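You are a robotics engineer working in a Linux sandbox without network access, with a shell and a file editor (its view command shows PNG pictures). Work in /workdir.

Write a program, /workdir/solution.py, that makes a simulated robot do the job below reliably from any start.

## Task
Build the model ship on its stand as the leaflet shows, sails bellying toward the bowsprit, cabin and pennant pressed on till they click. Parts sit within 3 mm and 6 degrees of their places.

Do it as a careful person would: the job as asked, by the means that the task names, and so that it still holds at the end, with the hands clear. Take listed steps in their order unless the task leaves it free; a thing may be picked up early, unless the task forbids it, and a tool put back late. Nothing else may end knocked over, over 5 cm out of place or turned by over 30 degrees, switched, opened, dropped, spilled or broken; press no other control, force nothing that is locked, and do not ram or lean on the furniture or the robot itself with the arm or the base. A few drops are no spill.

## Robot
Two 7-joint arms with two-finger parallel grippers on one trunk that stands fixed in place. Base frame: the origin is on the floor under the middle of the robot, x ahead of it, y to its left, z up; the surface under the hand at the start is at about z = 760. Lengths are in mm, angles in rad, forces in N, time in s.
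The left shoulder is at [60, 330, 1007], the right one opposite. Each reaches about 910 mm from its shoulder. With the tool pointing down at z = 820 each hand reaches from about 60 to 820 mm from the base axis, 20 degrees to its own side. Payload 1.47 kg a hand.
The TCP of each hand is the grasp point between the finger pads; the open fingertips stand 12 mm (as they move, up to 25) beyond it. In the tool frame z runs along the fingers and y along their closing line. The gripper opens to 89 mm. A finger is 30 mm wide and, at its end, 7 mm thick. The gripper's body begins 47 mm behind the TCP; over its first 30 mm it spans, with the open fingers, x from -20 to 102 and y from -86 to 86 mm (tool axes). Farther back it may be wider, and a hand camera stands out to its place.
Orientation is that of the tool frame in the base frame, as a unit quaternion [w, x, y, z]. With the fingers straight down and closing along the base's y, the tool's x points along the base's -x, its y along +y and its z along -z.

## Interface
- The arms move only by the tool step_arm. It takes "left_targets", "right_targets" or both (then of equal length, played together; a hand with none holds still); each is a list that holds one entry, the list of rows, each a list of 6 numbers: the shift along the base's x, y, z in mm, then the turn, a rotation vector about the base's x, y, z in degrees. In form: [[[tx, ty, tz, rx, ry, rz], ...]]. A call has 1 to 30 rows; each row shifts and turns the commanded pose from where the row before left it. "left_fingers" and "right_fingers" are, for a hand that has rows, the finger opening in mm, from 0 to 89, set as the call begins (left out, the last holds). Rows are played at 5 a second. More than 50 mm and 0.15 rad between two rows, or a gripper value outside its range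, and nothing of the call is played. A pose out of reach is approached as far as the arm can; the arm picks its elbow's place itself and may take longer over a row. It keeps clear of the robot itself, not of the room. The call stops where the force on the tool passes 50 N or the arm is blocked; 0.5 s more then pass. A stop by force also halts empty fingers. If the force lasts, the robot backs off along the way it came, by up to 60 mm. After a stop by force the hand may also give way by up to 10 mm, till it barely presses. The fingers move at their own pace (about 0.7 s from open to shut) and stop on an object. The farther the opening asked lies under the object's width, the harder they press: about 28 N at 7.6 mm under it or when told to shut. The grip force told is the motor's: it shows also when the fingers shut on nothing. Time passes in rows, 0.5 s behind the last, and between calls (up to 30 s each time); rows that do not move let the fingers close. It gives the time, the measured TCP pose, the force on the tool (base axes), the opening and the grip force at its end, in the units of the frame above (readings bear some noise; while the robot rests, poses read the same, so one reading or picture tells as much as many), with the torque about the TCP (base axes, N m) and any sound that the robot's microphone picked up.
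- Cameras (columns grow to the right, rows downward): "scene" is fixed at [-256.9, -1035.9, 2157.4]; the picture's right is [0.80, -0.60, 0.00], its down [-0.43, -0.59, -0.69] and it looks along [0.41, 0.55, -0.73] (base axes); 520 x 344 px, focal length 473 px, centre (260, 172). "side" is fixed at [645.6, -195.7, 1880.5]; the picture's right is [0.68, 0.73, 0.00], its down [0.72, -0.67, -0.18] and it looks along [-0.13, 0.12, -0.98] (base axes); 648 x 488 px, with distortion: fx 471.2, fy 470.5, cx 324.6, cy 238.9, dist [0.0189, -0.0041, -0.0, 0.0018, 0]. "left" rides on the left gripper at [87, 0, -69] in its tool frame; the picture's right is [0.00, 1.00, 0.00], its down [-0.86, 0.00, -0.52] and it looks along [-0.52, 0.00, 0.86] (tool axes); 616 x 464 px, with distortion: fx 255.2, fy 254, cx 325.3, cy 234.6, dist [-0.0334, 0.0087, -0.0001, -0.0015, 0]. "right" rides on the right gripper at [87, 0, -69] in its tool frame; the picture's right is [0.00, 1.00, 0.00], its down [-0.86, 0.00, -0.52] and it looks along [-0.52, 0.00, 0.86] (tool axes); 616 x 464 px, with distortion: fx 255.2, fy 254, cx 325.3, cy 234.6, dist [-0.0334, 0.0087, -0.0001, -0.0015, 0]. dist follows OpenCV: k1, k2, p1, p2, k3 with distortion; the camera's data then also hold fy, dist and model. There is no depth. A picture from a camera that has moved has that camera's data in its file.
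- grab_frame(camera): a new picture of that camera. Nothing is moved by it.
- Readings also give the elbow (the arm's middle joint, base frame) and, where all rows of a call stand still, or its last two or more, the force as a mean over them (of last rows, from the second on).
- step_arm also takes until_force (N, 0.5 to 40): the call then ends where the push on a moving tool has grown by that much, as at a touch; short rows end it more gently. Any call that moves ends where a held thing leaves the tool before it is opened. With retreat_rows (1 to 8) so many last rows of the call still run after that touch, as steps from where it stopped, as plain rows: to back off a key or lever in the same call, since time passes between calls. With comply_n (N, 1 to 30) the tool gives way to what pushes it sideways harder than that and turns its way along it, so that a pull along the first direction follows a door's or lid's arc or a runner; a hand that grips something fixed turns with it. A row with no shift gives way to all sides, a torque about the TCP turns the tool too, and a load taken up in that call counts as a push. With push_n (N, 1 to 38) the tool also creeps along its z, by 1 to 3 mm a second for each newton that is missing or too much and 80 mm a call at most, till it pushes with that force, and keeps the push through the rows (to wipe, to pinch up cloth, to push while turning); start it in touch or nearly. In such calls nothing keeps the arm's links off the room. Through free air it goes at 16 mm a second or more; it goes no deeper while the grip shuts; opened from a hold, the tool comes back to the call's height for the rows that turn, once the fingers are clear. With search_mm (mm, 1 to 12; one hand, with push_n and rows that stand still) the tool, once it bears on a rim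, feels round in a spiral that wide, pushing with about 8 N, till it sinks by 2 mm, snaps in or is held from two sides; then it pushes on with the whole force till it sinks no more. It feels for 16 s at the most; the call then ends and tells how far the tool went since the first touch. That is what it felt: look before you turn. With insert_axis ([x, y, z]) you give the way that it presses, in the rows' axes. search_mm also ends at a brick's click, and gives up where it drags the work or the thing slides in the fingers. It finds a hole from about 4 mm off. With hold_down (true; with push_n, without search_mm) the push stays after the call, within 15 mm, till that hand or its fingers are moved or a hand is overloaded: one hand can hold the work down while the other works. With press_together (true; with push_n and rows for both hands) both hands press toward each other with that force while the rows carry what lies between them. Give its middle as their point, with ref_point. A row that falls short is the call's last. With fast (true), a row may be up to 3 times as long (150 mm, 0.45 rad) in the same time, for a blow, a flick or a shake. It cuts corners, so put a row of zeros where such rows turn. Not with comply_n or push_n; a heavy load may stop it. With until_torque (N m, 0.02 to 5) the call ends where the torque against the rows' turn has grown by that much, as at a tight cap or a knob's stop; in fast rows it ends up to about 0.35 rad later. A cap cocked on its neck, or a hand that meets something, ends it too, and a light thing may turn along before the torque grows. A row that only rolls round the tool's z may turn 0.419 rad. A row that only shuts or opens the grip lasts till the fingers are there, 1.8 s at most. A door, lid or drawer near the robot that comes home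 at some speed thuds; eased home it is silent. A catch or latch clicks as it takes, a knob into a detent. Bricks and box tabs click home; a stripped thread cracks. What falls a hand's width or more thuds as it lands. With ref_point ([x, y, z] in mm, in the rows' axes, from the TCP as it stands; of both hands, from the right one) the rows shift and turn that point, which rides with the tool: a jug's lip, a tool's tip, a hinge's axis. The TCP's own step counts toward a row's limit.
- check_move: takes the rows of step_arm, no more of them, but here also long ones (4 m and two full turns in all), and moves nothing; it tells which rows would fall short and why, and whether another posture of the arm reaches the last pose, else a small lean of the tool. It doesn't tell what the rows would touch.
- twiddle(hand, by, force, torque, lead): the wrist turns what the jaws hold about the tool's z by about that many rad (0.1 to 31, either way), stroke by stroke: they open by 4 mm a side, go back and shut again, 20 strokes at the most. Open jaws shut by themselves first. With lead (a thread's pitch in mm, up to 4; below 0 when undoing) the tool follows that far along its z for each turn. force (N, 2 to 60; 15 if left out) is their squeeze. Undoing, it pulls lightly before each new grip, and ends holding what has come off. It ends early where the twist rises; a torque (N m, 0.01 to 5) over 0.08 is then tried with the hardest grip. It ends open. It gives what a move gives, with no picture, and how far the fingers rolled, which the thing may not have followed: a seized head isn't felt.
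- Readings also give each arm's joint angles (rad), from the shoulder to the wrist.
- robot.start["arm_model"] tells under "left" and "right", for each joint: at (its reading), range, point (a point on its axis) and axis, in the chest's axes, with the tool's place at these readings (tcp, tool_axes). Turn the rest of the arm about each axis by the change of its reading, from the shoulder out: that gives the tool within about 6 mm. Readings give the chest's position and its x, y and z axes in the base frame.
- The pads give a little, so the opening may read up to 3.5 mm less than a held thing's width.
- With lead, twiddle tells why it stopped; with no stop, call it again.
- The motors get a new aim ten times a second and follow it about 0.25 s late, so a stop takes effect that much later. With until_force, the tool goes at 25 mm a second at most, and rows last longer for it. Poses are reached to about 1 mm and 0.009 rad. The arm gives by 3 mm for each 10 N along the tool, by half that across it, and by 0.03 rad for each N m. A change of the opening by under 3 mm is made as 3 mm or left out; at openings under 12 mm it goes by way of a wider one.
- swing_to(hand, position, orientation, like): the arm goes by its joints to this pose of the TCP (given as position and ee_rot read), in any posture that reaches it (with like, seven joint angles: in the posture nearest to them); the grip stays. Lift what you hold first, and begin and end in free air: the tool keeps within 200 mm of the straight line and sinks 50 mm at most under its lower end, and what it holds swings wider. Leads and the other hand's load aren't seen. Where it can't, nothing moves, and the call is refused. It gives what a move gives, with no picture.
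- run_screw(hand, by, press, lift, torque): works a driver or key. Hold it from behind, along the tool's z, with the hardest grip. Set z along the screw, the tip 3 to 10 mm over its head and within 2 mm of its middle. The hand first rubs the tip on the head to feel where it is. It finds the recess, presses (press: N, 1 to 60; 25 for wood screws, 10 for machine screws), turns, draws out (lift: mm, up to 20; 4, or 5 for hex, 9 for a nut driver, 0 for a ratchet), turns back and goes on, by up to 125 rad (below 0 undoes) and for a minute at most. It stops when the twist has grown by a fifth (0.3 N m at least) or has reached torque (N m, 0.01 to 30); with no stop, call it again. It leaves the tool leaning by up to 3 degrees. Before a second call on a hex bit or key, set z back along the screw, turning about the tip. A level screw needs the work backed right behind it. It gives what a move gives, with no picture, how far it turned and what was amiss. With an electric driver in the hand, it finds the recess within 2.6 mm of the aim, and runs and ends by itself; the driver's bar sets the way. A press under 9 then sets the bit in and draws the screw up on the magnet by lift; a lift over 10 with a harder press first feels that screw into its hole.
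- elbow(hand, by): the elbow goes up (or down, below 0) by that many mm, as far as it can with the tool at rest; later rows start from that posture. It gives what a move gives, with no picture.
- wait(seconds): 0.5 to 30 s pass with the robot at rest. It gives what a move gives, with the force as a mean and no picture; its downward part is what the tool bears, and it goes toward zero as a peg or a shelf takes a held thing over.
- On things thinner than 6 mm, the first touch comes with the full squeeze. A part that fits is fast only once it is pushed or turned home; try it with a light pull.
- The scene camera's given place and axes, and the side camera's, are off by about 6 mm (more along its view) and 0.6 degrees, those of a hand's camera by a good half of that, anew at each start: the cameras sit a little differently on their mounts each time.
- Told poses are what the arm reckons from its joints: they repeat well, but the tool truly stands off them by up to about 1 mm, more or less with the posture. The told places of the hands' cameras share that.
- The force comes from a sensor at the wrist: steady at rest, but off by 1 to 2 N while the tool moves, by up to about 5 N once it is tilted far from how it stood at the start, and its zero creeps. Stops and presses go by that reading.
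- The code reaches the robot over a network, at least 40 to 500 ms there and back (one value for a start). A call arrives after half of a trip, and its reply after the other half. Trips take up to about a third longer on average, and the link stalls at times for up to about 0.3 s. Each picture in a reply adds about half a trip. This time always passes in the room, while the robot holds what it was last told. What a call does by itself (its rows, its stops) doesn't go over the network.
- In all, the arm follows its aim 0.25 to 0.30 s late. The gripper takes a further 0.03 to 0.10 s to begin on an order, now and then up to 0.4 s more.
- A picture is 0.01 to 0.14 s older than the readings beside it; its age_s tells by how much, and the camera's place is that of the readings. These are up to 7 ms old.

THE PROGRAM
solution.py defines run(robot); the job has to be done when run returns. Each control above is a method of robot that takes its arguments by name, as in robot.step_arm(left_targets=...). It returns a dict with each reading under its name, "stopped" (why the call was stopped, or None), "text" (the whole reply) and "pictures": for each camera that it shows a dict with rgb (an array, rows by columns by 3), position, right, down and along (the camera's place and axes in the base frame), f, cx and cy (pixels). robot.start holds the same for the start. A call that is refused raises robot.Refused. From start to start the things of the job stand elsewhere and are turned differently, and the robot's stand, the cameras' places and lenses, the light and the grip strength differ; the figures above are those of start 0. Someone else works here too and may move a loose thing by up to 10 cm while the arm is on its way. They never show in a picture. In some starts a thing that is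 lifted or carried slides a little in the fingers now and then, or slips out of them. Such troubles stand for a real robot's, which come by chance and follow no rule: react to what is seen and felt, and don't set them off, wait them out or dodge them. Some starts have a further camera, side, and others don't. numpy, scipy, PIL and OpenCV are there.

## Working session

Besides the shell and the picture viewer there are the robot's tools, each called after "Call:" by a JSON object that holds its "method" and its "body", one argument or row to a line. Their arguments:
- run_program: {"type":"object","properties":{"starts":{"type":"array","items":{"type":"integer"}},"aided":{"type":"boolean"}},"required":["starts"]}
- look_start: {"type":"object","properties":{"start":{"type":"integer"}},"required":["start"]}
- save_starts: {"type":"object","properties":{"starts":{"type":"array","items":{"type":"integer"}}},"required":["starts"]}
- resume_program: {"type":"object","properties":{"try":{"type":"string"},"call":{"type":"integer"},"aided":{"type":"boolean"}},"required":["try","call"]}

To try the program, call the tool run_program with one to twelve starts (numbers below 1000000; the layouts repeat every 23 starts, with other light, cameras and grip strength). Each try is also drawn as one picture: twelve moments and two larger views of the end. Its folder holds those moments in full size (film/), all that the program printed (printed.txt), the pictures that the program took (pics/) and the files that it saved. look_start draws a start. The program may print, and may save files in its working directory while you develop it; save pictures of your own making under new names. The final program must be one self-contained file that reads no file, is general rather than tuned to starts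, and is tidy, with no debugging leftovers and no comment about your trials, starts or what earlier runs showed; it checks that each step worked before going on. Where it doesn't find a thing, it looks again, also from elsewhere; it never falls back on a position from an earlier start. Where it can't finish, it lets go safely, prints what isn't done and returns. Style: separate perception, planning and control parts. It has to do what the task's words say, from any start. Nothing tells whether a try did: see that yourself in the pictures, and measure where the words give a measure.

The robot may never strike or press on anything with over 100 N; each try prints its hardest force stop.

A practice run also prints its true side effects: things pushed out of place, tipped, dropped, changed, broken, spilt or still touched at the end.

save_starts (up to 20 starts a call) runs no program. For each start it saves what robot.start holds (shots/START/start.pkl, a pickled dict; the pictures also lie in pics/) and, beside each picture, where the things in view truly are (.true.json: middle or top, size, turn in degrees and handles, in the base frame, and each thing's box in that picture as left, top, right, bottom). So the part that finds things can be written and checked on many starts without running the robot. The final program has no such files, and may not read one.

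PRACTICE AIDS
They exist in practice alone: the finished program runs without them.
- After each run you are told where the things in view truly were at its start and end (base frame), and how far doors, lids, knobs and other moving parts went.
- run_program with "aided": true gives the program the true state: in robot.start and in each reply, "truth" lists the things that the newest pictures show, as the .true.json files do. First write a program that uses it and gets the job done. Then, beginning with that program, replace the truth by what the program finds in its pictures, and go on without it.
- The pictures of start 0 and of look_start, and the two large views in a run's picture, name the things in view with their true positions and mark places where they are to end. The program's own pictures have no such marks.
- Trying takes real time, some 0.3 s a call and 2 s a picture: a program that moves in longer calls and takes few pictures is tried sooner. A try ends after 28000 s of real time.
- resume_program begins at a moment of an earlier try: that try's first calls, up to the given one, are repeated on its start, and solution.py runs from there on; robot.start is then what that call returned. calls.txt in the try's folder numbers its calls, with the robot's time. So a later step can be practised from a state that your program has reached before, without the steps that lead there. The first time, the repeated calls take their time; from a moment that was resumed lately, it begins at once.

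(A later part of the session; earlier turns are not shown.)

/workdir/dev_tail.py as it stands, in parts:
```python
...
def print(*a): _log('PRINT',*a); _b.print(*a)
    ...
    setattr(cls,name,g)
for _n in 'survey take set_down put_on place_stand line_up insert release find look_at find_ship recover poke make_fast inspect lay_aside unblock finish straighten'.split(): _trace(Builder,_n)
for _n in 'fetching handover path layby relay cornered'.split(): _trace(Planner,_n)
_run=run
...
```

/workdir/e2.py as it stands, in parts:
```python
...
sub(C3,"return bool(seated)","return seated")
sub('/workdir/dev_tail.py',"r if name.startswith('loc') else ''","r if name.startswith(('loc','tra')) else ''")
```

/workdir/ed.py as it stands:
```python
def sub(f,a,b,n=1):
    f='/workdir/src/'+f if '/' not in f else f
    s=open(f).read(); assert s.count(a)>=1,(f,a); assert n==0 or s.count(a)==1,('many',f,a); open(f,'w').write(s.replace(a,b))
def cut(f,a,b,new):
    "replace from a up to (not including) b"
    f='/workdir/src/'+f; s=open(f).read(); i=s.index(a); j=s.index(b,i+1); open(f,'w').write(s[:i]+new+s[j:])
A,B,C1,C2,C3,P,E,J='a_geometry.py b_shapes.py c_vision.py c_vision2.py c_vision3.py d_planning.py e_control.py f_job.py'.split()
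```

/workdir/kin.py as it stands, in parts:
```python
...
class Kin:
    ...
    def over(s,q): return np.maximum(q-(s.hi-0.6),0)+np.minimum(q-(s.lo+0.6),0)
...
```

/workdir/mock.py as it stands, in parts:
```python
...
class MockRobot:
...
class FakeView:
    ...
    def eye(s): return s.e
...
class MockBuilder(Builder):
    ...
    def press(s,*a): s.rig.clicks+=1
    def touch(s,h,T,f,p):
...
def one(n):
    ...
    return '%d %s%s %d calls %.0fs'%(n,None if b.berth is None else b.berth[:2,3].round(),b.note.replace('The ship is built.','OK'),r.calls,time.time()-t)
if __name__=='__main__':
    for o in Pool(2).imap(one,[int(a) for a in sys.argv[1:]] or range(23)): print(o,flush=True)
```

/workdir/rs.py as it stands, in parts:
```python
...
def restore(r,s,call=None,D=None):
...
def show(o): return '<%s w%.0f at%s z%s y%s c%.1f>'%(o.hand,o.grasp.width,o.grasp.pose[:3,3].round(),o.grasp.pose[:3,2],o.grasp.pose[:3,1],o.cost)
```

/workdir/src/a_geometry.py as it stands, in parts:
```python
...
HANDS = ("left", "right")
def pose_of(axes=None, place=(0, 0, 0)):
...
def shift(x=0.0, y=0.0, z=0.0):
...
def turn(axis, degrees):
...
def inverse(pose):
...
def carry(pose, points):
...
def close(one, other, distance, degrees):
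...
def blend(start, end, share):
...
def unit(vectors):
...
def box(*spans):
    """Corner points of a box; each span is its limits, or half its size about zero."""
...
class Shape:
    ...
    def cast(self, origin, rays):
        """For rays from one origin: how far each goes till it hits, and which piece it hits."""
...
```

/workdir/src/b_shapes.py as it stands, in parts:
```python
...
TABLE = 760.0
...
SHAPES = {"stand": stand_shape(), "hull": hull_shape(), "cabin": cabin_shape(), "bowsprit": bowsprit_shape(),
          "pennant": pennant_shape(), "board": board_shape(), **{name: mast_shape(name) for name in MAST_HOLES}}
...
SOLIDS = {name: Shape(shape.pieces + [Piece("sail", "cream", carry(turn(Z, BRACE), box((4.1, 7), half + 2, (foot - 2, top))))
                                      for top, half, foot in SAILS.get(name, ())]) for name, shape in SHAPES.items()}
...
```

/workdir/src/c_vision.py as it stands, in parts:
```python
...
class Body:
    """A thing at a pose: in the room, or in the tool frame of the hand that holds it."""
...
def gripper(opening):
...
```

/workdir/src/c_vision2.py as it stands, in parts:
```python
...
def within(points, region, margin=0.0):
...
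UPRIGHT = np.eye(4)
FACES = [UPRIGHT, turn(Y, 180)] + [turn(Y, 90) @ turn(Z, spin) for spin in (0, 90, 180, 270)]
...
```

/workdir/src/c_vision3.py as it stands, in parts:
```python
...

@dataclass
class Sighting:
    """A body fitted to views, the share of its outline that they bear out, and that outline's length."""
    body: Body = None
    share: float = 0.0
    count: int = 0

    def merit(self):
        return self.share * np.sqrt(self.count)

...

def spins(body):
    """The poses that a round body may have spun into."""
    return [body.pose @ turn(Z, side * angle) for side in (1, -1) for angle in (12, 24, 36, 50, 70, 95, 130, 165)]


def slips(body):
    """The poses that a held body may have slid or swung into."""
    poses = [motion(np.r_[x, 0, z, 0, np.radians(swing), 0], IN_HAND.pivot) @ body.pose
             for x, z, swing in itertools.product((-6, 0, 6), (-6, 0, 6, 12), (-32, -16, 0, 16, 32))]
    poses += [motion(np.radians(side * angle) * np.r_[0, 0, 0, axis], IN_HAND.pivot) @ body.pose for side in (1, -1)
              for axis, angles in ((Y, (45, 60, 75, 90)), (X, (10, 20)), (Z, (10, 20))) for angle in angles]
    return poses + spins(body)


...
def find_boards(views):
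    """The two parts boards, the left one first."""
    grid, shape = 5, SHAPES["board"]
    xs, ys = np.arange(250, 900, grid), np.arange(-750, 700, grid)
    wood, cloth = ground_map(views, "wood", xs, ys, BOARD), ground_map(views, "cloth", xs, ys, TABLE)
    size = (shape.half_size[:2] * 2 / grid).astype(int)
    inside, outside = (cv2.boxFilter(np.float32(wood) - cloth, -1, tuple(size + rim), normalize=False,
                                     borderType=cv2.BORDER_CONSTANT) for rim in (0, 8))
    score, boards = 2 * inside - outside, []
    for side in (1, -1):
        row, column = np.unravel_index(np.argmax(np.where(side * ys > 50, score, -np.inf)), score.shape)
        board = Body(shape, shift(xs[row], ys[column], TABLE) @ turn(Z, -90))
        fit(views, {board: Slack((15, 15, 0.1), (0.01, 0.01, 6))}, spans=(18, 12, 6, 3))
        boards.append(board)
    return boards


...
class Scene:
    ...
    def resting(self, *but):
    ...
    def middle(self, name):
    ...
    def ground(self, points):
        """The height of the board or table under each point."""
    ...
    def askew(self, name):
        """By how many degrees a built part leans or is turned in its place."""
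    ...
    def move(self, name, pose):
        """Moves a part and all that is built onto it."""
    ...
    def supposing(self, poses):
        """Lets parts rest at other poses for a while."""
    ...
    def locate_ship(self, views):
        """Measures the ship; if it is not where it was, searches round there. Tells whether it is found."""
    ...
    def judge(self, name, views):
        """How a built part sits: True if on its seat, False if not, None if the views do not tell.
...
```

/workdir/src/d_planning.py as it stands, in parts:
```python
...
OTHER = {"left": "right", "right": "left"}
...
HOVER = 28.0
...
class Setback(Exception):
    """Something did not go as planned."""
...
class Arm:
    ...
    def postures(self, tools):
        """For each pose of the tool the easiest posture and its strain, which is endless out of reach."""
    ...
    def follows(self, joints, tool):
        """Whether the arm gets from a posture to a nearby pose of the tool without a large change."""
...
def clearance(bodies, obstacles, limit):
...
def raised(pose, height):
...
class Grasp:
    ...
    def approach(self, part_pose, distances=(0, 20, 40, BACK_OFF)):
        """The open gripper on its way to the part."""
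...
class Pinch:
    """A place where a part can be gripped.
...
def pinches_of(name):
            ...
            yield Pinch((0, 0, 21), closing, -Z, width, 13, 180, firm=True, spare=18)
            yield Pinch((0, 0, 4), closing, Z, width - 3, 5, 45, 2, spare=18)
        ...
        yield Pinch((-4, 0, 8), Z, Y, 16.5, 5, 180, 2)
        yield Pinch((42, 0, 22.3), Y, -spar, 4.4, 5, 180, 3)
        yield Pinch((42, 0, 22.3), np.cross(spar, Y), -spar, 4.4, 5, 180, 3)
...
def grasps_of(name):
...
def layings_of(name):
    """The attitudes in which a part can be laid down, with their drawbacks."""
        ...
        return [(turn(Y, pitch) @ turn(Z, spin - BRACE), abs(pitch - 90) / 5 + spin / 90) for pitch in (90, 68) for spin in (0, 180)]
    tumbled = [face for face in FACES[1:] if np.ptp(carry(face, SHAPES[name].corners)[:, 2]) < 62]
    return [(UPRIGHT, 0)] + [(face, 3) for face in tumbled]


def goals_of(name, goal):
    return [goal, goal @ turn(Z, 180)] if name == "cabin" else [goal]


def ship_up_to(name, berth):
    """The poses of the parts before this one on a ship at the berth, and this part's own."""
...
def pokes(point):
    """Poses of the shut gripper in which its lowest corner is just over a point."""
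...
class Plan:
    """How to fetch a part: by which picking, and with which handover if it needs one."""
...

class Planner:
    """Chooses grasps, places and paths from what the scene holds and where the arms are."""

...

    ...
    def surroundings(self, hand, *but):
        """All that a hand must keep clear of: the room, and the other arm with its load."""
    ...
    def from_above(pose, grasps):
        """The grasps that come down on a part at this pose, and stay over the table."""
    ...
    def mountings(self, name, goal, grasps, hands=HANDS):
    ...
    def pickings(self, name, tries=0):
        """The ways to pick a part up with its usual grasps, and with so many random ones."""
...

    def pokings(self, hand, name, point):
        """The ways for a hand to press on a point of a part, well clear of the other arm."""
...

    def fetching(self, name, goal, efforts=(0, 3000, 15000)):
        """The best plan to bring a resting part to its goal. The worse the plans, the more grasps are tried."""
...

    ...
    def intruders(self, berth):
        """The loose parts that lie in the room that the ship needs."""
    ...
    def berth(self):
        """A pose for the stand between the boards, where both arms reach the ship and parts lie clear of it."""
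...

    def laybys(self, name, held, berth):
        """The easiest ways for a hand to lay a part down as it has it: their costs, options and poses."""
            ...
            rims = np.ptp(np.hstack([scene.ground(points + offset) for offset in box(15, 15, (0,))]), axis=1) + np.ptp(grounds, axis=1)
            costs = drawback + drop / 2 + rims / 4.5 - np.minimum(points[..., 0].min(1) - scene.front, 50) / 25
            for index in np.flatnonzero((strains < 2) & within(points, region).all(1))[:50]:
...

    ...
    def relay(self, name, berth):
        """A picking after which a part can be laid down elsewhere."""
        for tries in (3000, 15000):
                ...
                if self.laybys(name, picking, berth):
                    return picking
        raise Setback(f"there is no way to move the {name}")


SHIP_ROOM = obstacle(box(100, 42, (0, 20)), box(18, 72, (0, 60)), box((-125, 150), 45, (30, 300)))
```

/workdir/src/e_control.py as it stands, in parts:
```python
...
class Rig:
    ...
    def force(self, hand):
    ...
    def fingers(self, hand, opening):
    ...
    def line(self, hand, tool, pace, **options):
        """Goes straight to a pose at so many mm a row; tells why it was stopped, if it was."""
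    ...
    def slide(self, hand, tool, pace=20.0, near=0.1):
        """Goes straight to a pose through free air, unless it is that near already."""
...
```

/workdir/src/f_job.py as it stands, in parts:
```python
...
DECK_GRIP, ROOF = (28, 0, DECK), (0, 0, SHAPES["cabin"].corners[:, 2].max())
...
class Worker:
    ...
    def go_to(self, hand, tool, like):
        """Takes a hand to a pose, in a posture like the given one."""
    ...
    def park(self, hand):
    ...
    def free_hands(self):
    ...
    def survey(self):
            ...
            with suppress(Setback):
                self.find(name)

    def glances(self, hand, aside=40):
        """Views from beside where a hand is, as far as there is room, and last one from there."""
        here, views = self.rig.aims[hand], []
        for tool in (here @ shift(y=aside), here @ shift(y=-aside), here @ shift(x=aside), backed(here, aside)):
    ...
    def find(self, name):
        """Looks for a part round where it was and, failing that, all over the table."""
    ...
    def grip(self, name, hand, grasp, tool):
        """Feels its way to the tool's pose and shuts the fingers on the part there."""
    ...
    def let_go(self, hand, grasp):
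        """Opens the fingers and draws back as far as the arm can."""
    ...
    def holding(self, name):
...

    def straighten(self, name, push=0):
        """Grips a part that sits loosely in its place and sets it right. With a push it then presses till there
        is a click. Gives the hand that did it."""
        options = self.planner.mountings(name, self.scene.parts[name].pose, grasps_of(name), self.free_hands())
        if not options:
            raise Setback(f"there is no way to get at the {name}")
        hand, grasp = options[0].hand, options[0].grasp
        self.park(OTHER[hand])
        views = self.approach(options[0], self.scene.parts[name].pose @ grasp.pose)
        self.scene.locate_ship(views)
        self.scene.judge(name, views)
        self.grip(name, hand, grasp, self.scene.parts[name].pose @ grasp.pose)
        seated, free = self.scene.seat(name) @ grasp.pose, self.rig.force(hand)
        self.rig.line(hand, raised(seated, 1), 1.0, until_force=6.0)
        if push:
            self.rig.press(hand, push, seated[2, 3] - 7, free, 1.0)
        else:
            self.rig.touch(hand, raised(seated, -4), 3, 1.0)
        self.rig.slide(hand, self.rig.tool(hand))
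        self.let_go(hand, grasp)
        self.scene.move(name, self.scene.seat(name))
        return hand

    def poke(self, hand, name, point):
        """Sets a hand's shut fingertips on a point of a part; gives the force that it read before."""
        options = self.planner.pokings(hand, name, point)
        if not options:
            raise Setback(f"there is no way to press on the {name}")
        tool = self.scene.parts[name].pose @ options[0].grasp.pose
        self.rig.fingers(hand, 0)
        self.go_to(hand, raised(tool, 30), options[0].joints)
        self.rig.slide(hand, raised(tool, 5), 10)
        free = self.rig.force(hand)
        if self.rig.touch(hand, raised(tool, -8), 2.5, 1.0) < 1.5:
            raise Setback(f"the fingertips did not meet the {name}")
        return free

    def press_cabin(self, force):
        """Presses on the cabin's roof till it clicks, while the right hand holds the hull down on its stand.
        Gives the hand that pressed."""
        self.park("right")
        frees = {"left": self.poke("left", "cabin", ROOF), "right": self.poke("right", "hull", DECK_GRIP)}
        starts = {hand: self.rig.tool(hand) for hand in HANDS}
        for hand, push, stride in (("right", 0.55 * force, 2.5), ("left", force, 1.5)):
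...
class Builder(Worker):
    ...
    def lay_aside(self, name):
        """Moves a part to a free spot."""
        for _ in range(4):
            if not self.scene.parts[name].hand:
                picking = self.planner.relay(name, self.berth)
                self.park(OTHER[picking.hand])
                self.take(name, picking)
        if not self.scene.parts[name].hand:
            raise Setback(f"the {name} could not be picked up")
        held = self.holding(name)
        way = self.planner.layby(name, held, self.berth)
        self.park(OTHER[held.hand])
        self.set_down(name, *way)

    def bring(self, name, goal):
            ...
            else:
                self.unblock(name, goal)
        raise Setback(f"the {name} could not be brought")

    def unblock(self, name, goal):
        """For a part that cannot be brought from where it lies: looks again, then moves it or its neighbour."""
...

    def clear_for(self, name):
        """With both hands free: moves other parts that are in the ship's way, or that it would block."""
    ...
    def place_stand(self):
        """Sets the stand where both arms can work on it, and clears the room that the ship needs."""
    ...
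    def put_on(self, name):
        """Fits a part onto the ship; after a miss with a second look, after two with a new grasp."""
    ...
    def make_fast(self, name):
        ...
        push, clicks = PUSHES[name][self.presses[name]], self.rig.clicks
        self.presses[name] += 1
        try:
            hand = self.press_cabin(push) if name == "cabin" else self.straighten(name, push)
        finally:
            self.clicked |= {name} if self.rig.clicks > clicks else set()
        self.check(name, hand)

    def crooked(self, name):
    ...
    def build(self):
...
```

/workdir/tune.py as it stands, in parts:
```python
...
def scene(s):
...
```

```bash
cd /workdir && cp -r src src_023 && cat > e10.py <<'EOF'
from ed import *
sub(C3,'''def spins(body):
    """The poses that a round body may have spun into."""
    return [body.pose @ turn(Z, side * angle) for side in (1, -1) for angle in (12, 24, 36, 50, 70, 95, 130, 165)]
''','''def spins(body, angles=(12, 24, 36, 50, 70, 95, 130, 165)):
    """The poses that a round body may have spun into."""
    return [body.pose @ turn(Z, side * angle) for side in (1, -1) for angle in angles]
''')
sub(C3,"return poses + spins(body)","return poses + spins(body, (15, 30, 45))")

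cut(J,"    def straighten(self, name, push=0):","    def press_cabin(self, force):",'''    def straighten(self, name, push=0):
        """Grips a part that sits loosely in its place and sets it right. With a push it then presses till there
        is a click. Gives the hand that did it."""
        option = self.planner.mending(name, self.free_hands())
        hand, grasp = option.hand, option.grasp
        self.park(OTHER[hand])
        views = self.approach(option, self.scene.parts[name].pose @ grasp.pose)
        self.scene.locate_ship(views)
        self.scene.judge(name, views)
        pose, seat = self.scene.parts[name].pose, self.scene.seat(name)
        self.grip(name, hand, grasp, pose @ grasp.pose)
        seated, free = seat @ grasp.pose, self.rig.force(hand)
        for share in np.linspace(0, 1, int(self.scene.askew(name) / 25) + 2)[1:]:
            if self.rig.line(hand, raised(blend(pose, seat, share), 1) @ grasp.pose, 2.0, until_force=6.0):
                break
        arrived = close(self.rig.tool(hand), seated, 5, 3)
        if arrived and push:
            self.rig.press(hand, push, seated[2, 3] - 7, free, 1.0)
        elif arrived:
            self.rig.touch(hand, raised(seated, -4), 3, 1.0)
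        self.scene.move(name, seat if arrived else self.rig.tool(hand) @ inverse(grasp.pose))
        self.rig.slide(hand, self.rig.tool(hand))
        self.let_go(hand, grasp)
        if not arrived:
            raise Setback(f"the {name} could not be set right")
        return hand

    def poke(self, option):
        """Sets a hand's shut fingertips on something; gives the force that it read before."""
        hand, tool = option.hand, option.grasp.pose
        self.rig.fingers(hand, 0)
        self.go_to(hand, raised(tool, 30), option.joints)
        self.rig.slide(hand, raised(tool, 5), 10)
        free = self.rig.force(hand)
        if self.rig.touch(hand, raised(tool, -8), 2.5, 1.0) < 1.5:
            raise Setback("the fingertips met nothing to press on")
        return free

    def drag(self, name):
        """Draws a part into the open with the fingertips, and looks where it lies then."""
        option, step = self.planner.dragging(name)
        hand = option.hand
        self.park(OTHER[hand])
        self.poke(option)
        pressing = raised(self.rig.tool(hand), -2)
        self.rig.slide(hand, pressing)
        self.rig.touch(hand, shift(*step) @ pressing, 15, 4)
        self.rig.slide(hand, raised(self.rig.tool(hand), 30), 10)
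        self.find(name)

''')
sub(J,'''        frees = {"left": self.poke("left", "cabin", ROOF), "right": self.poke("right", "hull", DECK_GRIP)}
''','''        frees = {hand: self.poke(self.planner.pressing(hand, carry(self.scene.parts[name].pose, point)))
                 for hand, name, point in (("left", "cabin", ROOF), ("right", "hull", DECK_GRIP))}
''')
sub(J,'''        self.presses[name] += 1
        try:''','''        try:''')
sub(J,'''            self.clicked |= {name} if self.rig.clicks > clicks else set()
''','''            self.clicked |= {name} if self.rig.clicks > clicks else set()
        self.presses[name] += 1
''')
sub(J,'''        """Moves a part to a free spot."""
''','''        """Moves a part to a free spot; one that cannot be picked up is drawn into the open instead."""
''')
sub(J,'''                picking = self.planner.relay(name, self.berth)
''','''                picking = self.planner.relay(name, self.berth)
                if not picking:
                    return self.drag(name)
''')
cut(J,"    def unblock(self, name, goal):","    def clear_for(self, name):","")
sub(J,'''            else:
                self.unblock(name, goal)
''','''            else:
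                self.find(name)
                if not self.planner.fetching(name, goal).picking:
                    self.lay_aside(name)
''')
cut(P,"    def pokings(self, hand, name, point):","    def fetching(self",'''    def mending(self, name, hands):
        """The best way to grip a built part where it sits, such that the hand can bring it to its seat."""
        fitting = [option.grasp for option in self.mountings(name, self.scene.seat(name), grasps_of(name), hands)]
        options = self.mountings(name, self.scene.parts[name].pose, dict.fromkeys(fitting), hands)
        if not options:
            raise Setback(f"there is no way to get at the {name}")
        return options[0]

    def pressing(self, hand, point):
        """The best way for a hand to press on a point, well clear of the other arm."""
        obstacles, room = self.surroundings(hand), np.eye(4)
        options = self.options(room, list(pokes(point)), obstacles, 30, [hand])
        if not options:
            raise Setback("there is no way to press on the ship")
        return min(options, key=lambda option: option.cost - 0.1 * clearance(option.grasp.approach(room), obstacles[-3:], 30))

    def dragging(self, name):
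        """How to set the fingertips on a part that lies too near other things, and the shift that draws it clear."""
        part, obstacles = self.scene.parts[name], self.obstacles(name)
        corners = carry(part.pose, part.shape.corners)
        walls = [body for body in obstacles if carry(body.pose, body.shape.corners)[:, 2].max() > corners[:, 2].min() + 4]

        def merit(step):
            rooms = [clearance([Body(part.shape, shift(*share * step) @ part.pose)], walls, 50) for share in (0.25, 0.6, 1)]
            return sum(rooms) + 3 * min(self.scene.middle(name)[0] + step[0] - self.scene.front - 40, 0) - 100 * (min(rooms) <= 0)

        down, options = -part.pose[2, :3], []
        for spot in dict.fromkeys(tuple(pinch.point) for pinch in pinches_of(name)):
            (depth,), _ = part.shape.cast(spot - 300 * down, down[None])
            if np.isfinite(depth):
                options += self.options(np.eye(4), list(pokes(carry(part.pose, spot + (depth - 300) * down))), obstacles + [part], 30)
        steps = [carry(turn(Z, angle), length * X) for angle in range(0, 360, 20) for length in (35, 60)]
        for step, option in itertools.product(sorted(steps, key=merit)[:-13:-1], sorted(options, key=lambda option: option.cost)[:40]):
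            tools = [shift(*share * step) @ raised(option.grasp.pose, -4) for share in np.linspace(0, 1, 6)]
            if clearance([Body(gripper(0), tool) for tool in tools], obstacles, 2) > 0.5 and self.arms[option.hand].follows(option.joints, tools[-1]):
                self.tried.append(option.grasp.pose)
                return option, step
        raise Setback(f"there is no way to move the {name}")

''')
sub(P,'''        """A picking after which a part can be laid down elsewhere."""''','''        """A picking after which a part can be laid down elsewhere, if there is one."""''')
sub(P,'''                    return picking
        raise Setback(f"there is no way to move the {name}")''','''                    return picking
        return None''')
sub('/workdir/dev_tail.py','lay_aside unblock finish','lay_aside drag finish')
sub('/workdir/dev_tail.py','layby relay cornered','layby relay cornered dragging')
EOF
python3 e10.py && cat > t47.py <<'EOF'
from rs import *
b,D=restore('023',40,282); t=time.time()
o,step=b.planner.dragging('bowsprit'); print(show(o),step,time.time()-t)
p=b.scene.parts['bowsprit']; p.pose=shift(*step)@p.pose
pl=b.planner.fetching('bowsprit',b.scene.seat('bowsprit')); print(pl.cost,pl.picking and show(pl.picking),time.time()-t)
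EOF
export OMP_NUM_THREADS=1 OPENBLAS_NUM_THREADS=1; python3 t47.py
```

```text
state 282 put_on
<left w0 at[540. 109. 803.] z[-0. -0. -1.] y[ 1. -0.  0.] c1.4> [-10.42  59.09   0.  ] 2.2759761810302734
inf None 9.496021270751953
```

```bash
cd /workdir && cat > t47.py <<'EOF'
from rs import *
b,D=restore('023',40,282); t=time.time()
p=b.scene.parts['bowsprit']; print(p.pose, b.scene.front, carry(p.pose,p.shape.corners)[:,2].min())
print({k:v for k,v in D['truth'][max(c for c in D['truth'] if c<=291)].items() if 'bows' in k})
for dy in (0,30,60,90):
  with b.scene.supposing({'bowsprit':shift(0,dy)@p.pose}):
    pk=b.planner.pickings('bowsprit',3000); print(dy,len(pk),[show(o) for o in pk[:3]])
    g=Planner.from_above(b.scene.parts['bowsprit'].pose,grasps_of('bowsprit')); print(len(g))
print([ (g.width,g.pose[:3,2].round(1)) for g in g])
EOF
export OMP_NUM_THREADS=1 OPENBLAS_NUM_THREADS=1; python3 t47.py
```

```text
state 282 put_on
[[ -0.56   0.01   0.83 545.13]
 [  0.83   0.01   0.56  61.34]
 [  0.     1.    -0.02 776.36]
 [  0.     0.     0.     1.  ]] 481.9120639217101 767.2321146540562
{'bowsprit': {'name': 'bowsprit', 'centre': [556.0, 99.0, 778.0], 'size': [72.0, 18.0, 60.0], 'yaw': 125.0, 'tilt': 90, 'foot_top_z': [769.0, 787.0]}}
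0 0 []
6
30 19 ['<right w16 at[ 1. 22.  8.] z[-0.54 -0.84  0.  ] y[0. 0. 1.] c6.6>', '<right w16 at[-1. 23.  8.] z[-0.52 -0.85  0.  ] y[-0. -0. -1.] c6.6>', '<right w16 at[-4. 24.  8.] z[-0.45 -0.89  0.  ] y[0. 0. 1.] c6.6>']
6
60 46 ['<left w16 at[-12.  20.   8.] z[ 0. -1.  0.] y[0. 0. 1.] c5.4>', '<right w16 at[-12.  20.   8.] z[ 0. -1.  0.] y[0. 0. 1.] c5.5>', '<left w16 at[-9. 22.  8.] z[-0.04 -1.    0.  ] y[0. 0. 1.] c5.6>']
6
90 39 ['<left w16 at[-12.  20.   8.] z[ 0. -1.  0.] y[-0. -0. -1.] c5.4>', '<left w16 at[-12.  20.   8.] z[ 0. -1.  0.] y[0. 0. 1.] c5.4>', '<left w16 at[-7. 21.  8.] z[-0.07 -1.    0.  ] y[0. 0. 1.] c5.5>']
6
[(16.5, array([ 0., -1.,  0.])), (16.5, array([ 0., -1.,  0.])), (16.5, array([ 0.5, -0.9,  0. ])), (16.5, array([ 0.5, -0.9,  0. ])), (16.5, array([ 0.5, -0.9,  0. ])), (16.5, array([ 0.5, -0.9,  0. ]))]
```

```bash
cd /workdir && cat > mockdrop.py <<'EOF'
"offline test: a part lies anywhere in a random stable pose"
from mock import *
def stable(name,rnd):
    sh=SOLIDS[name]; c=sh.corners[ConvexHull(sh.corners).vertices]-SHAPES[name].bulk
    if 'mast' in name: c=c-8*Z
    d=unit(rnd.normal(size=3))
    for s in np.geomspace(0.08,0.002,400):
        e=unit(d+s*rnd.normal(size=(20,3))); h=(e@c.T).max(1)
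        if h.min()<(c@d).max(): d=e[h.argmin()]
    return turn(Z,rnd.uniform(0,360))@pose_of(Rotation.align_vectors([-Z],[d])[0].as_matrix()),d
class DropBuilder(MockBuilder):
    def survey(s):
        super().survey(); sc=s.scene; rnd=np.random.default_rng(s.seed); name=s.name
        s.berth=s.planner.berth(); home=sc.middle(name)
        if name!='stand':
            poses,goal=ship_up_to(name,s.berth); sc.parts.update({k:Body(SHAPES[k],P) for k,P in poses.items()}); sc.built=list(poses); s.clicked={'cabin'}
        else: goal=s.berth
        for k in s.planner.intruders(s.berth):
            if k!=name: del sc.parts[k]
        while True:
            A,d=stable(name,rnd); p=home+(goal[:3,3]-home)*rnd.uniform(0,1.1)+rnd.normal(size=3)*45
            P=shift(p[0],p[1],0)@A@shift(*-SHAPES[name].bulk); pts=carry(P,SHAPES[name].corners); g=sc.ground(pts)
            P=raised(P,g.max()-pts[:,2].min()+0.1)
            if p[0]>sc.front+5 and (np.ptp(g)==0 or rnd.random()<0.1) and clearance([Body(SHAPES[name],P)],sc.fixtures[3:]+sc.resting(name),2)>0.5: break
        sc.parts[name]=Body(SHAPES[name],P); s.note+=' down%s at%s'%(d.round(1),(p[:2]-s.berth[:2,3]).round())
        for h in HANDS: s.park(h)
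    def advance(s):
        s.put_on(s.name) if s.name!='stand' else s.place_stand()
        return True
    def finish(s): s.note+=' OK' if s.name in s.scene.built else ' FAILED'
    def drag(s,name):
        o,step=s.planner.dragging(name); s.note+=' DRAG'; s.park(OTHER[o.hand]); s.poke(o); s.rig.slide(o.hand,shift(*step)@raised(s.rig.tool(o.hand),30)); s.scene.parts[name].pose=shift(*step)@s.scene.parts[name].pose
    def set_down(s,name,o,P): s.note+=' ->%s'%(-P[2,:3]).round(1); super().set_down(name,o,P)
    def clear_for(s,name): pass
def make(name,seed):
    r=MockRobot(seed%23); b=DropBuilder(r); b.n=b.seed=seed; b.name=name; b.note=''; return b
def one(a):
    b=make(*a); t=time.time()
    def pr(x):
        tb=sys.exc_info()[2]; b.note+=' ['+x[9:50]+']'
    lib.print=pr; lib.PATIENCE=2
    try: b.build()
    except Exception as e: b.note+=' CRASH '+traceback.format_exc()[-500:]
    n=b.note if len(b.note)<330 else b.note[:220]+' ... '+b.note[-100:]
    return '%s %d%s %.0fs'%(a[0],a[1],n.replace('  ',' '),time.time()-t)
if __name__=='__main__':
    seeds=range(int(sys.argv[2]),int(sys.argv[3])) if len(sys.argv)==4 else [int(x) for x in sys.argv[3:]]
    for o in Pool(2).imap(one,[(n if n in SHAPES else n+' mast',k) for n in sys.argv[1].split(',') for k in seeds]): print(o,flush=True)
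EOF
export OMP_NUM_THREADS=1 OPENBLAS_NUM_THREADS=1; timeout 560 python3 mockdrop.py bowsprit 0 12
```

```text
bowsprit 0 down[-0.9 -0.  0.4] at[-51. 203.] bo:L3.8 >:R0.8@574,234,880/0.8 OK 15s
```

```bash
cd /workdir && sed -i 's/Pool(2).imap(/Pool(2).imap_unordered(/' mockdrop.py && python3 - <<'EOF'
s=open('/workdir/mockdrop.py').read()
s=s.replace("    def clear_for(s,name): pass","""    def clear_for(s,name): pass
    def lay_aside(s,name):
        s.asides=getattr(s,'asides',0)+1
        if s.asides>4: raise KeyboardInterrupt
        super().lay_aside(name)""").replace("    except Exception as e:","    except KeyboardInterrupt: b.note+=' LOOP'\n    except Exception as e:")
open('/workdir/mockdrop.py','w').write(s)
EOF
export OMP_NUM_THREADS=1 OPENBLAS_NUM_THREADS=1; timeout 570 python3 mockdrop.py bowsprit 1 14
```

```text
bowsprit 1 down[-0. 1. 0.] at[ 66. -155.] ASIDE( bo:R3.5 ->[-0. 1. -0.]) ASIDE( bo:R3.4 ->[-0. 1. -0.]) ASIDE( bo:R3.2 ->[-0. 1. -0.]) ASIDE( bo:R3.8 ->[-0. 1. -0.]) LOOP 103s
bowsprit 2 down[-0. -1. 0.] at[-135.  73.] ASIDE( bo:L5.1 ->[ 0. -1. -0.]) ASIDE( bo:L5.1 ->[ 0. -1. -0.]) ASIDE( bo:R5.4 ->[ 0. -1. -0.]) ASIDE( bo:L5.1 ->[ 0. -1. -0.]) LOOP 131s
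bowsprit 4 down[-0. -1. -0.] at[ 74. -30.] ASIDE( DRAG) ASIDE( bo:R5.4 ->[ 0. -1. -0.]) ASIDE( bo:R5.1 ->[ 0. -1. -0.]) ASIDE( bo:R5.1 ->[ 0. -1. -0.]) LOOP 89s
bowsprit 5 down[-0. 0. -1.] at[ -3. 281.] bo:L1.5/1.6 OK 5s
bowsprit 6 down[-0. -0. -1.] at[-80. 99.] bo:R0.9/0.8 OK 5s
bowsprit 7 down[-0. -0. -1.] at[-115.  19.] bo:R0.9/0.8 OK 4s
bowsprit 8 down[ 0. 0. -1.] at[-129.  45.] bo:R0.9/0.9 OK 5s
bowsprit 3 down[0. 1. 0.] at[-122. 179.] ASIDE( bo:R3.6 ->[-0. 1. -0.]) ASIDE( bo:R3.2 ->[-0. 1. -0.]) ASIDE( pe:L1.8 ->[-0. -0. -1.]) ASIDE( bo:R3.9 ->[-0. 1. -0.]) LOOP 155s
bowsprit 9 down[ 0. -1. 0.] at[-62. 171.] ASIDE( bo:L5.4 ->[ 0. -1. -0.]) ASIDE( bo:L5.1 ->[ 0. -1. -0.]) ASIDE( bo:L5.1 ->[ 0. -1. -0.]) ASIDE( bo:L5.1 ->[ 0. -1. -0.]) LOOP 122s
bowsprit 10 down[-0. -1. 0.] at[-30. 148.] ASIDE( bo:R6.3 ->[ 0. -1. -0.]) ASIDE( bo:L5.1 ->[ 0. -1. -0.]) ASIDE( bo:L5.1 ->[ 0. -1. -0.]) ASIDE( bo:L5.1 ->[ 0. -1. -0.]) LOOP 120s
bowsprit 12 down[-1. -0. 0.] at[ 63. -106.] bo:L3.2 >:R0.9@552,-238,875/0.9 OK 13s
bowsprit 13 down[-1. -0. 0.] at[ 68. -83.] bo:R3.2 >:L0.9@692,-111,845/0.9 OK 8s
bowsprit 11 down[ 0. -1. -0.] at[114. -73.] ASIDE( bo:R5.1 ->[ 0. -1. -0.]) ASIDE( bo:R5.7 ->[ 0. -1. -0.]) ASIDE( bo:R5.1 ->[ 0. -1. -0.]) ASIDE( bo:R5.2 ->[ 0. -1. -0.]) LOOP 81s
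```

```bash
cd /workdir && grep -n "FACES\|UPRIGHT" src/*.py && cat > e11.py <<'EOF'
from ed import *
sub(P,'''        yield Pinch((42, 0, 22.3), Y, -spar''','''        for side in (1, -1):
            yield Pinch((2, side * 10.5, 8), Z, unit(-X - side * Y), 16.5, 0, 0, 2, play=1)
        yield Pinch((42, 0, 22.3), Y, -spar''')
cut(P,"    tumbled = [face for face in FACES[1:]","\n\n\ndef goals_of",'''    sides, ends, over = [turn(X, 90), turn(X, -90)], [turn(Y, -90), turn(Y, 90)], [turn(X, 180)]
    tumbled = {"stand": [], "hull": sides + over, "cabin": sides + ends + over, "bowsprit": sides + ends[:1], "pennant": sides}
    return [(UPRIGHT, 0)] + [(attitude, 3) for attitude in tumbled[name]]''')
cut(P,"    def laybys(self, name, held, berth):","\n\nSHIP_ROOM =",'''    def layings(self, name, grasp):
        """The attitudes in which a part can be laid down from a grasp, with their drawbacks."""
        return [laying for laying in layings_of(name) if self.from_above(raised(laying[0], 2 * TABLE), [grasp])]

    def spots(self, name, held, attitude, berth):
        """The easiest ways for a hand to lay its part down in an attitude."""
        shape, scene, random, found = SHAPES[name], self.scene, self.random, []
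        obstacles = scene.fixtures[3:] + scene.resting(name) + [Body(SHIP_ROOM, berth)] * (name != "stand")
        region = (scene.front + 5, scene.centre - 550), (scene.back, scene.centre + 520)
        tips = carry(attitude @ held.grasp.pose, gripper(held.grasp.opening).corners)[:, 2].min()
        drop = np.clip(carry(attitude, shape.corners)[:, 2].min() - tips + 1.5, 0, 6)
        poses = np.array([shift(*random.uniform(*region)) @ turn(Z, random.uniform(-180, 180)) @ attitude for _ in range(600)])
        points = shape.corners @ poses[:, :3, :3].transpose(0, 2, 1) + poses[:, None, :3, 3]
        grounds = scene.ground(points)
        poses[:, 2, 3] += grounds.max(1) - points[..., 2].min(1) + drop
        strains = self.arms[held.hand].postures(poses @ held.grasp.pose)[1]
        rims = np.ptp(np.hstack([scene.ground(points + offset) for offset in box(15, 15, (0,))]), axis=1) + np.ptp(grounds, axis=1)
        costs = drop / 2 + rims / 4.5 - np.minimum(points[..., 0].min(1) - scene.front, 50) / 25
        for index in np.flatnonzero((strains < 2) & within(points, region).all(1))[:50]:
            body = Body(shape, poses[index])
            if (near := clearance([body], obstacles, 40)) > 5:
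                cost = costs[index] - near / 20 - clearance([body], obstacles[-1:], 100) / 50
                found += [Layby(cost + option.cost, option, body.pose)
                          for option in self.options(body.pose, [held.grasp], self.obstacles(name), HOVER, [held.hand])]
        return sorted(found, key=lambda layby: layby.cost)[:4]

    def layby(self, name, held, berth):
        """How and where to lay a part down, so that it can be fetched from there when it is due."""
        before, goal = ship_up_to(name, berth)
        best, laybys = Layby(), [replace(layby, cost=layby.cost + drawback) for attitude, drawback in self.layings(name, held.grasp)
                                 for layby in self.spots(name, held, attitude, berth)]
        for layby in sorted(laybys, key=lambda layby: layby.cost):
            if layby.cost + 2 < best.cost:
                with self.scene.supposing({**before, name: layby.pose}):
                    layby.cost += min(self.fetching(name, goal, [0]).cost, 50)
                best = min(best, layby, key=lambda layby: layby.cost)
        return best

    def relay(self, name, berth):
        """The picking after which a part can best be laid down elsewhere, if there is one."""
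        plans, kinds = [Plan()], Counter()
        for tries in (3000, 15000):
            for picking in self.pickings(name, tries):
                kind = tries, str(self.layings(name, picking.grasp))
                kinds[kind] += 1
                if kinds[kind] < 3:
                    plans.append(Plan(picking.cost + self.layby(name, picking, berth).cost, picking))
                    if plans[-1].cost < 35:
                        return picking
        return min(plans, key=lambda plan: plan.cost).picking
''')
sub(P,'''class Planner:''','''@dataclass
class Layby:
    """How to lay a held part down, and its pose then."""
    cost: float = np.inf
    option: Option = None
    pose: np.ndarray = None


class Planner:''')
sub(J,'''        held = self.holding(name)
        way = self.planner.layby(name, held, self.berth)
        self.park(OTHER[held.hand])
        self.set_down(name, *way)
''','''        layby = self.planner.layby(name, self.holding(name), self.berth)
        if not layby.option:
            raise Setback(f"there is no spot for the {name}")
        self.park(OTHER[layby.option.hand])
        self.set_down(name, layby.option, layby.pose)
''')
EOF
python3 e11.py; export OMP_NUM_THREADS=1 OPENBLAS_NUM_THREADS=1; timeout 570 python3 mockdrop.py bowsprit 1 2 3 4 9 10 11
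```

```text
src/c_vision2.py:153:UPRIGHT = np.eye(4)
src/c_vision2.py:154:FACES = [UPRIGHT, turn(Y, 180)] + [turn(Y, 90) @ turn(Z, spin) for spin in (0, 90, 180, 270)]
src/c_vision2.py:157:HABITS = {"stand": Habit(("brass",), 150, [(UPRIGHT, 0)], (TABLE, TABLE)),
src/c_vision2.py:158:          "hull": Habit(("oak",), 100, [(UPRIGHT, 0)], (BOARD, BOARD)),
src/c_vision2.py:159:          "cabin": Habit(("oak", "navy"), 50, [(UPRIGHT, 6)]),
src/c_vision2.py:160:          "bowsprit": Habit(("red",), 25, [(UPRIGHT, 4)]),
src/c_vision2.py:161:          "pennant": Habit(("yellow", "red"), 20, [(UPRIGHT, 0), (UPRIGHT, 4)] + ON_ITS_SIDE),
src/c_vision3.py:6:    tumbled = replace(habit, rests=[(face @ frame, 15) for face in FACES], heights=(TABLE - 3, BOARD + 12))
src/d_planning.py:243:    tumbled = [face for face in FACES[1:] if np.ptp(carry(face, SHAPES[name].corners)[:, 2]) < 62]
src/d_planning.py:244:    return [(UPRIGHT, 0)] + [(face, 3) for face in tumbled]
bowsprit 2 down[-0. -1. 0.] at[-135.  73.] ASIDE( bo:L2.7 ->[-1. -0. -0.]) bo:L3.1 >:R0.8@615,180,917/0.8 OK 102s
bowsprit 4 down[-0. -1. -0.] at[ 74. -30.] ASIDE( DRAG) ASIDE( bo:R5.4 ->[-0. -1. -0.]) ASIDE( bo:R2.7 ->[-1. -0. -0.]) bo:L3.1 >:R0.9@734,110,850/0.9 OK 157s
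bowsprit 3 down[0. 1. 0.] at[-122. 179.] ASIDE( bo:R3.6 ->[-0. 1. -0.]) ASIDE( bo:R3.7 ->[-0. 1. -0.]) ASIDE( bo:R2.9 ->[-1. -0. -0.]) bo:L4.1 >:R0.9@481,309,884/0.9 OK 335s
bowsprit 9 down[ 0. -1. 0.] at[-62. 171.] ASIDE( bo:L2.7 ->[-1. -0. -0.]) bo:L3.1 >:R0.9@702,240,907/0.9 OK 126s
bowsprit 10 down[-0. -1. 0.] at[-30. 148.] ASIDE( bo:L3.2 ->[-1. -0. -0.]) bo:L3.4 >:R0.8@575,235,881/0.8 OK 155s
```

```bash
cd /workdir && export OMP_NUM_THREADS=1 OPENBLAS_NUM_THREADS=1; pkill -f mockdrop; cat > t48.py <<'EOF'
from mockdrop import *
import cProfile,pstats
b=make(sys.argv[1],int(sys.argv[2])); b.survey(); print(b.note)
for n in 'fetching handover layby spots relay pickings meeting'.split():
    def w(n,f):
        def g(s,*a,**k):
            t=time.time(); r=f(s,*a,**k); print(n,'%.1fs'%(time.time()-t),getattr(r,'cost',None) if not isinstance(r,list) else len(r),flush=True); return r
        setattr(Planner,n,g)
    w(n,getattr(Planner,n))
b.planner.relay(b.name,b.berth)
EOF
timeout 200 python3 t48.py bowsprit 1 | head -70
```

```text
 down[-0.  1.  0.] at[  66. -155.]
pickings 1.8s 33
spots 0.8s 4
pickings 0.1s 2
handover 0.3s inf
fetching 0.4s inf
pickings 0.1s 5
handover 0.3s inf
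fetching 0.4s inf
pickings 0.2s 10
handover 0.3s inf
fetching 0.5s inf
pickings 0.1s 4
handover 0.3s inf
fetching 0.4s inf
layby 2.5s 50.4675846385282
spots 0.7s 4
pickings 0.1s 5
handover 0.3s inf
fetching 0.4s inf
pickings 0.1s 2
handover 0.3s inf
fetching 0.4s inf
pickings 0.1s 10
handover 0.3s inf
fetching 0.4s inf
pickings 0.2s 11
handover 0.3s inf
fetching 0.5s inf
layby 2.4s 52.662756760819036
spots 1.1s 4
spots 0.3s 0
pickings 0.1s 6
handover 0.3s inf
fetching 0.4s inf
pickings 0.1s 7
handover 0.3s inf
fetching 0.4s inf
pickings 0.1s 3
handover 0.3s inf
fetching 0.4s inf
pickings 0.1s 4
handover 0.3s inf
fetching 0.4s inf
layby 3.1s 51.862869845429806
spots 1.0s 4
spots 0.3s 0
pickings 0.1s 8
handover 0.3s inf
fetching 0.5s inf
pickings 0.1s 4
handover 0.3s inf
fetching 0.4s inf
pickings 0.1s 6
handover 0.3s inf
fetching 0.4s inf
pickings 0.2s 10
handover 0.3s inf
fetching 0.5s inf
layby 3.1s 52.45495682661715
pickings 7.9s 170
spots 1.0s 4
pickings 0.1s 6
handover 0.3s inf
fetching 0.4s inf
pickings 0.1s 3
handover 0.3s inf
fetching 0.4s inf
pickings 0.1s 3
handover 0.3s infTraceback (most recent call last):
  File "/workdir/t48.py", line 10, in <module>
    b.planner.relay(b.name,b.berth)
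    ~~~~~~~~~~~~~~~^^^^^^^^^^^^^^^^
  File "/workdir/t48.py", line 7, in g
    t=time.time(); r=f(s,*a,**k); print(n,'%.1fs'%(time.time()-t),getattr(r,'cost',None) if not isinstance(r,list) else len(r),flush=True); return r
                     ~^^^^^^^^^^
  File "/workdir/src/d_planning.py", line 688, in relay
    plans.append(Plan(picking.cost + self.layby(name, picking, berth).cost, picking))
                                     ~~~~~~~~~~^^^^^^^^^^^^^^^^^^^^^^
  File "/workdir/t48.py", line 7, in g
    t=time.time(); r=f(s,*a,**k); print(n,'%.1fs'%(time.time()-t),getattr(r,'cost',None) if not isinstance(r,list) else len(r),flush=True); return r
                     ~^^^^^^^^^^
  File "/workdir/src/d_planning.py", line 676, in layby
    layby.cost += min(self.fetching(name, goal, [0]).cost, 50)
                      ~~~~~~~~~~~~~^^^^^^^^^^^^^^^^^
  File "/workdir/t48.py", line 7, in g
    t=time.time(); r=f(s,*a,**k); print(n,'%.1fs'%(time.time()-t),getattr(r,'cost',None) if not isinstance(r,list) else len(r),flush=True); return r
                     ~^^^^^^^^^^
  File "/workdir/src/d_planning.py", line 541, in fetching
    pickings = self.pickings(name, tries)
  File "/workdir/t48.py", line 7, in g
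    t=time.time(); r=f(s,*a,**k); print(n,'%.1fs'%(time.time()-t),getattr(r,'cost',None) if not isinstance(r,list) else len(r),flush=True); return r
                                  ~~~~~^^^^^^^^^^^^^^^^^^^^^^^^^^^^^^^^^^^^^^^^^^^^^^^^^^^^^^^^^^^^^^^^^^^^^^^^^^^^^^^^^^^^^^^^^^^^^^^^^^^
BrokenPipeError: [Errno 32] Broken pipe
Exception ignored on flushing sys.stdout:
BrokenPipeError: [Errno 32] Broken pipe
```

```bash
cd /workdir && cat > e12.py <<'EOF'
from ed import *
cut(P,"    def layings(self, name, grasp):","    def spots(",'''    def layings(self, name, grasp):
        """The attitudes in which a part can be laid down from a grasp, each with its drawback and with how far
        the part must drop for the fingertips to stay off the ground."""
        found = []
        for attitude, drawback in layings_of(name):
            tool = attitude @ grasp.pose
            drop = carry(attitude, SHAPES[name].corners)[:, 2].min() - carry(tool, gripper(grasp.opening).corners)[:, 2].min()
            if tool[2, 2] < -0.3 and drop < 5:
                found.append((attitude, drawback, max(drop + 1.5, 0)))
        return found

''')
sub(P,'''    def spots(self, name, held, attitude, berth):
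        """The easiest ways for a hand to lay its part down in an attitude."""
''','''    def spots(self, name, held, laying, berth):
        """The easiest ways for a hand to lay its part down in an attitude."""
        attitude, drawback, drop = laying
''')
sub(P,'''        tips = carry(attitude @ held.grasp.pose, gripper(held.grasp.opening).corners)[:, 2].min()
        drop = np.clip(carry(attitude, shape.corners)[:, 2].min() - tips + 1.5, 0, 6)
''','')
sub(P,"costs = drop / 2 + rims","costs = drawback + drop / 2 + rims")
cut(P,"    def layby(self, name, held, berth):","\n\nSHIP_ROOM =",'''    def scope(self, name, grasp):
        """The drawbacks of the attitudes in which a grasp lets a part be laid down, which tell grasps of one kind."""
        return tuple(tuple(attitude[2, :3].round()) for attitude, _, _ in self.layings(name, grasp))

    def layby(self, name, held, berth):
        """How and where to lay a part down, so that it can be fetched from there when it is due, or else be turned over."""
        before, goal = ship_up_to(name, berth)
        best, laybys = Layby(), [layby for laying in self.layings(name, held.grasp) for layby in self.spots(name, held, laying, berth)]
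        for layby in sorted(laybys, key=lambda layby: layby.cost):
            if layby.cost + 2 < best.cost:
                with self.scene.supposing({**before, name: layby.pose}):
                    scope = {up for picking in self.pickings(name) for up in self.scope(name, picking.grasp)}
                    layby.cost += min(self.fetching(name, goal, [0]).cost, 80 - 7 * len(scope))
                best = min(best, layby, key=lambda layby: layby.cost)
        return best

    def relay(self, name, berth):
        """The picking after which a part can best be laid down elsewhere, if there is one."""
        plans, kinds = [Plan()], Counter()
        for tries in (3000, 15000):
            for picking in self.pickings(name, tries):
                kinds[kind := self.scope(name, picking.grasp)] += 1
                if kinds[kind] < 3:
                    plans.append(Plan(picking.cost + self.layby(name, picking, berth).cost, picking))
                    if plans[-1].cost < 35:
                        return picking
        return min(plans, key=lambda plan: plan.cost).picking
''')
sub(P,'''"""The drawbacks of the attitudes in which a grasp lets a part be laid down, which tell grasps of one kind."""''','''"""The directions in a part that can point up when it is laid down from a grasp."""''')
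EOF
python3 e12.py; export OMP_NUM_THREADS=1 OPENBLAS_NUM_THREADS=1; (python3 mockdrop.py bowsprit 1 3 11 14 15 16 17 18 19 20 21 > v/drop_b.txt; python3 mockdrop.py cabin,hull,pennant,tall,short,middle,stand 30 42 > v/drop_c.txt) > /dev/null 2>&1 &
sleep 560; cat v/drop_b.txt v/drop_c.txt
```

```text
bowsprit 11 down[ 0. -1. -0.] at[114. -73.] ASIDE( bo:R5.1 ->[-0. -1. -0.]) ASIDE( bo:R5.1 ->[-0. -1. -0.]) ASIDE( bo:R2.9 ->[-1. -0. -0.]) bo:L3.1 >:R0.8@767,-41,838/0.8 OK 186s
bowsprit 14 down[ 0. -0. -1.] at[ 15. 145.] bo:L1.5/1.6 OK 4s
bowsprit 3 down[0. 1. 0.] at[-122. 179.] ASIDE( bo:R3.8 ->[-0. 1. -0.]) ASIDE( bo:R2.9 ->[-1. -0. -0.]) bo:R3.4 >:L0.9@559,-171,849/0.9 OK 214s
bowsprit 15 down[0. 1. 0.] at[-73. 42.] ASIDE( bo:R2.8 ->[-1. -0. -0.]) bo:L3.1 >:R0.8@763,114,846/0.8 OK 117s
bowsprit 16 down[0. 1. 0.] at[-123. 146.] ASIDE( bo:L2.7 ->[-1. -0. -0.]) bo:L3.1 >:R0.9@572,-253,859/0.9 OK 136s
bowsprit 17 down[0. 1. 0.] at[-15. 240.] ASIDE( bo:L3.7 ->[-0. 1. -0.]) ASIDE( bo:R2.8 ->[-1. -0. -0.]) bo:L3.2 >:R0.8@729,-2,850/0.8 OK 193s
bowsprit 18 down[-0. -1. -0.] at[ 88. -11.] ASIDE( DRAG) ASIDE( DRAG) ASIDE( DRAG) ASIDE( bo:R5.6 ->[-0. -1. -0.]) LOOP 206scat: v/drop_c.txt: No such file or directory
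```

```bash
cd /workdir && export OMP_NUM_THREADS=1 OPENBLAS_NUM_THREADS=1; pkill -f mockdrop; sleep 1; pkill -f mockdrop; cat > t48.py <<'EOF'
from mockdrop import *
import cProfile,pstats
b=make(sys.argv[1],int(sys.argv[2])); T0=time.time()
for n in 'fetching handover layby relay pickings meeting path dragging covers berth'.split():
    def w(n,f):
        def g(s,*a,**k):
            t=time.time(); r=f(s,*a,**k)
            if time.time()-t>1.5: print('%3.0f'%(time.time()-T0),n,'%.1fs'%(time.time()-t),getattr(r,'cost',None) if not isinstance(r,list) else len(r),flush=True)
            return r
        setattr(Planner,n,g)
    w(n,getattr(Planner,n))
lib.PATIENCE=2
b.build(); print(b.note)
EOF
timeout 200 python3 t48.py bowsprit 15 > v/o1.txt 2>&1 & timeout 200 python3 t48.py bowsprit 1 > v/o2.txt 2>&1; cat v/o1.txt; echo; head -50 v/o2.txt
```

```text
  7 pickings 5.9s 1004
 39 pickings 30.2s 5004
 40 fetching 39.4s inf
 47 pickings 6.0s 1004
 78 pickings 29.7s 5004
 79 fetching 38.9s inf
 86 pickings 6.5s 1004
 96 layby 10.4s 8.024166582641081
 96 relay 16.9s 2.7950190916716435
 99 path 2.6s None
109 layby 9.8s 7.948349699703323
112 path 2.4s None
 down[0. 1. 0.] at[-73.  42.] ASIDE( bo:R2.8 ->[-1. -0. -0.]) bo:L3.1 >:R0.8@763,114,846/0.8 OK

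  3 pickings 1.5s 33
 11 pickings 7.6s 170
 11 fetching 10.9s inf
 21 pickings 7.4s 148
 22 fetching 10.4s inf
 24 pickings 1.6s 32
 27 layby 3.0s 67.64230747217204
 29 layby 2.7s 74.4064918487938
 37 pickings 7.3s 130
 37 relay 14.6s 3.679127453411127
 40 layby 3.0s 74.68942659915619
 43 path 2.9s None
 46 pickings 2.5s 52
 59 pickings 11.8s 254
 60 handover 1.7s inf
 60 fetching 17.1s inf
 64 pickings 2.4s 53
 76 pickings 11.1s 232
 77 handover 1.6s inf
 77 fetching 16.2s inf
 80 pickings 2.5s 58
 84 layby 4.0s 66.44748329339654
 88 layby 3.7s 66.70274156144986
 99 pickings 11.5s 231
 99 relay 21.7s 3.4555792683206006
103 layby 3.8s 66.45511085448518
110 pickings 5.7s 562
138 pickings 26.7s 2765
139 fetching 35.6s inf
146 pickings 5.5s 579
174 pickings 26.7s 2730
175 fetching 35.4s inf
181 pickings 5.6s 563
192 layby 11.0s 8.263059969288634
192 relay 16.6s 2.9264791120411915
```

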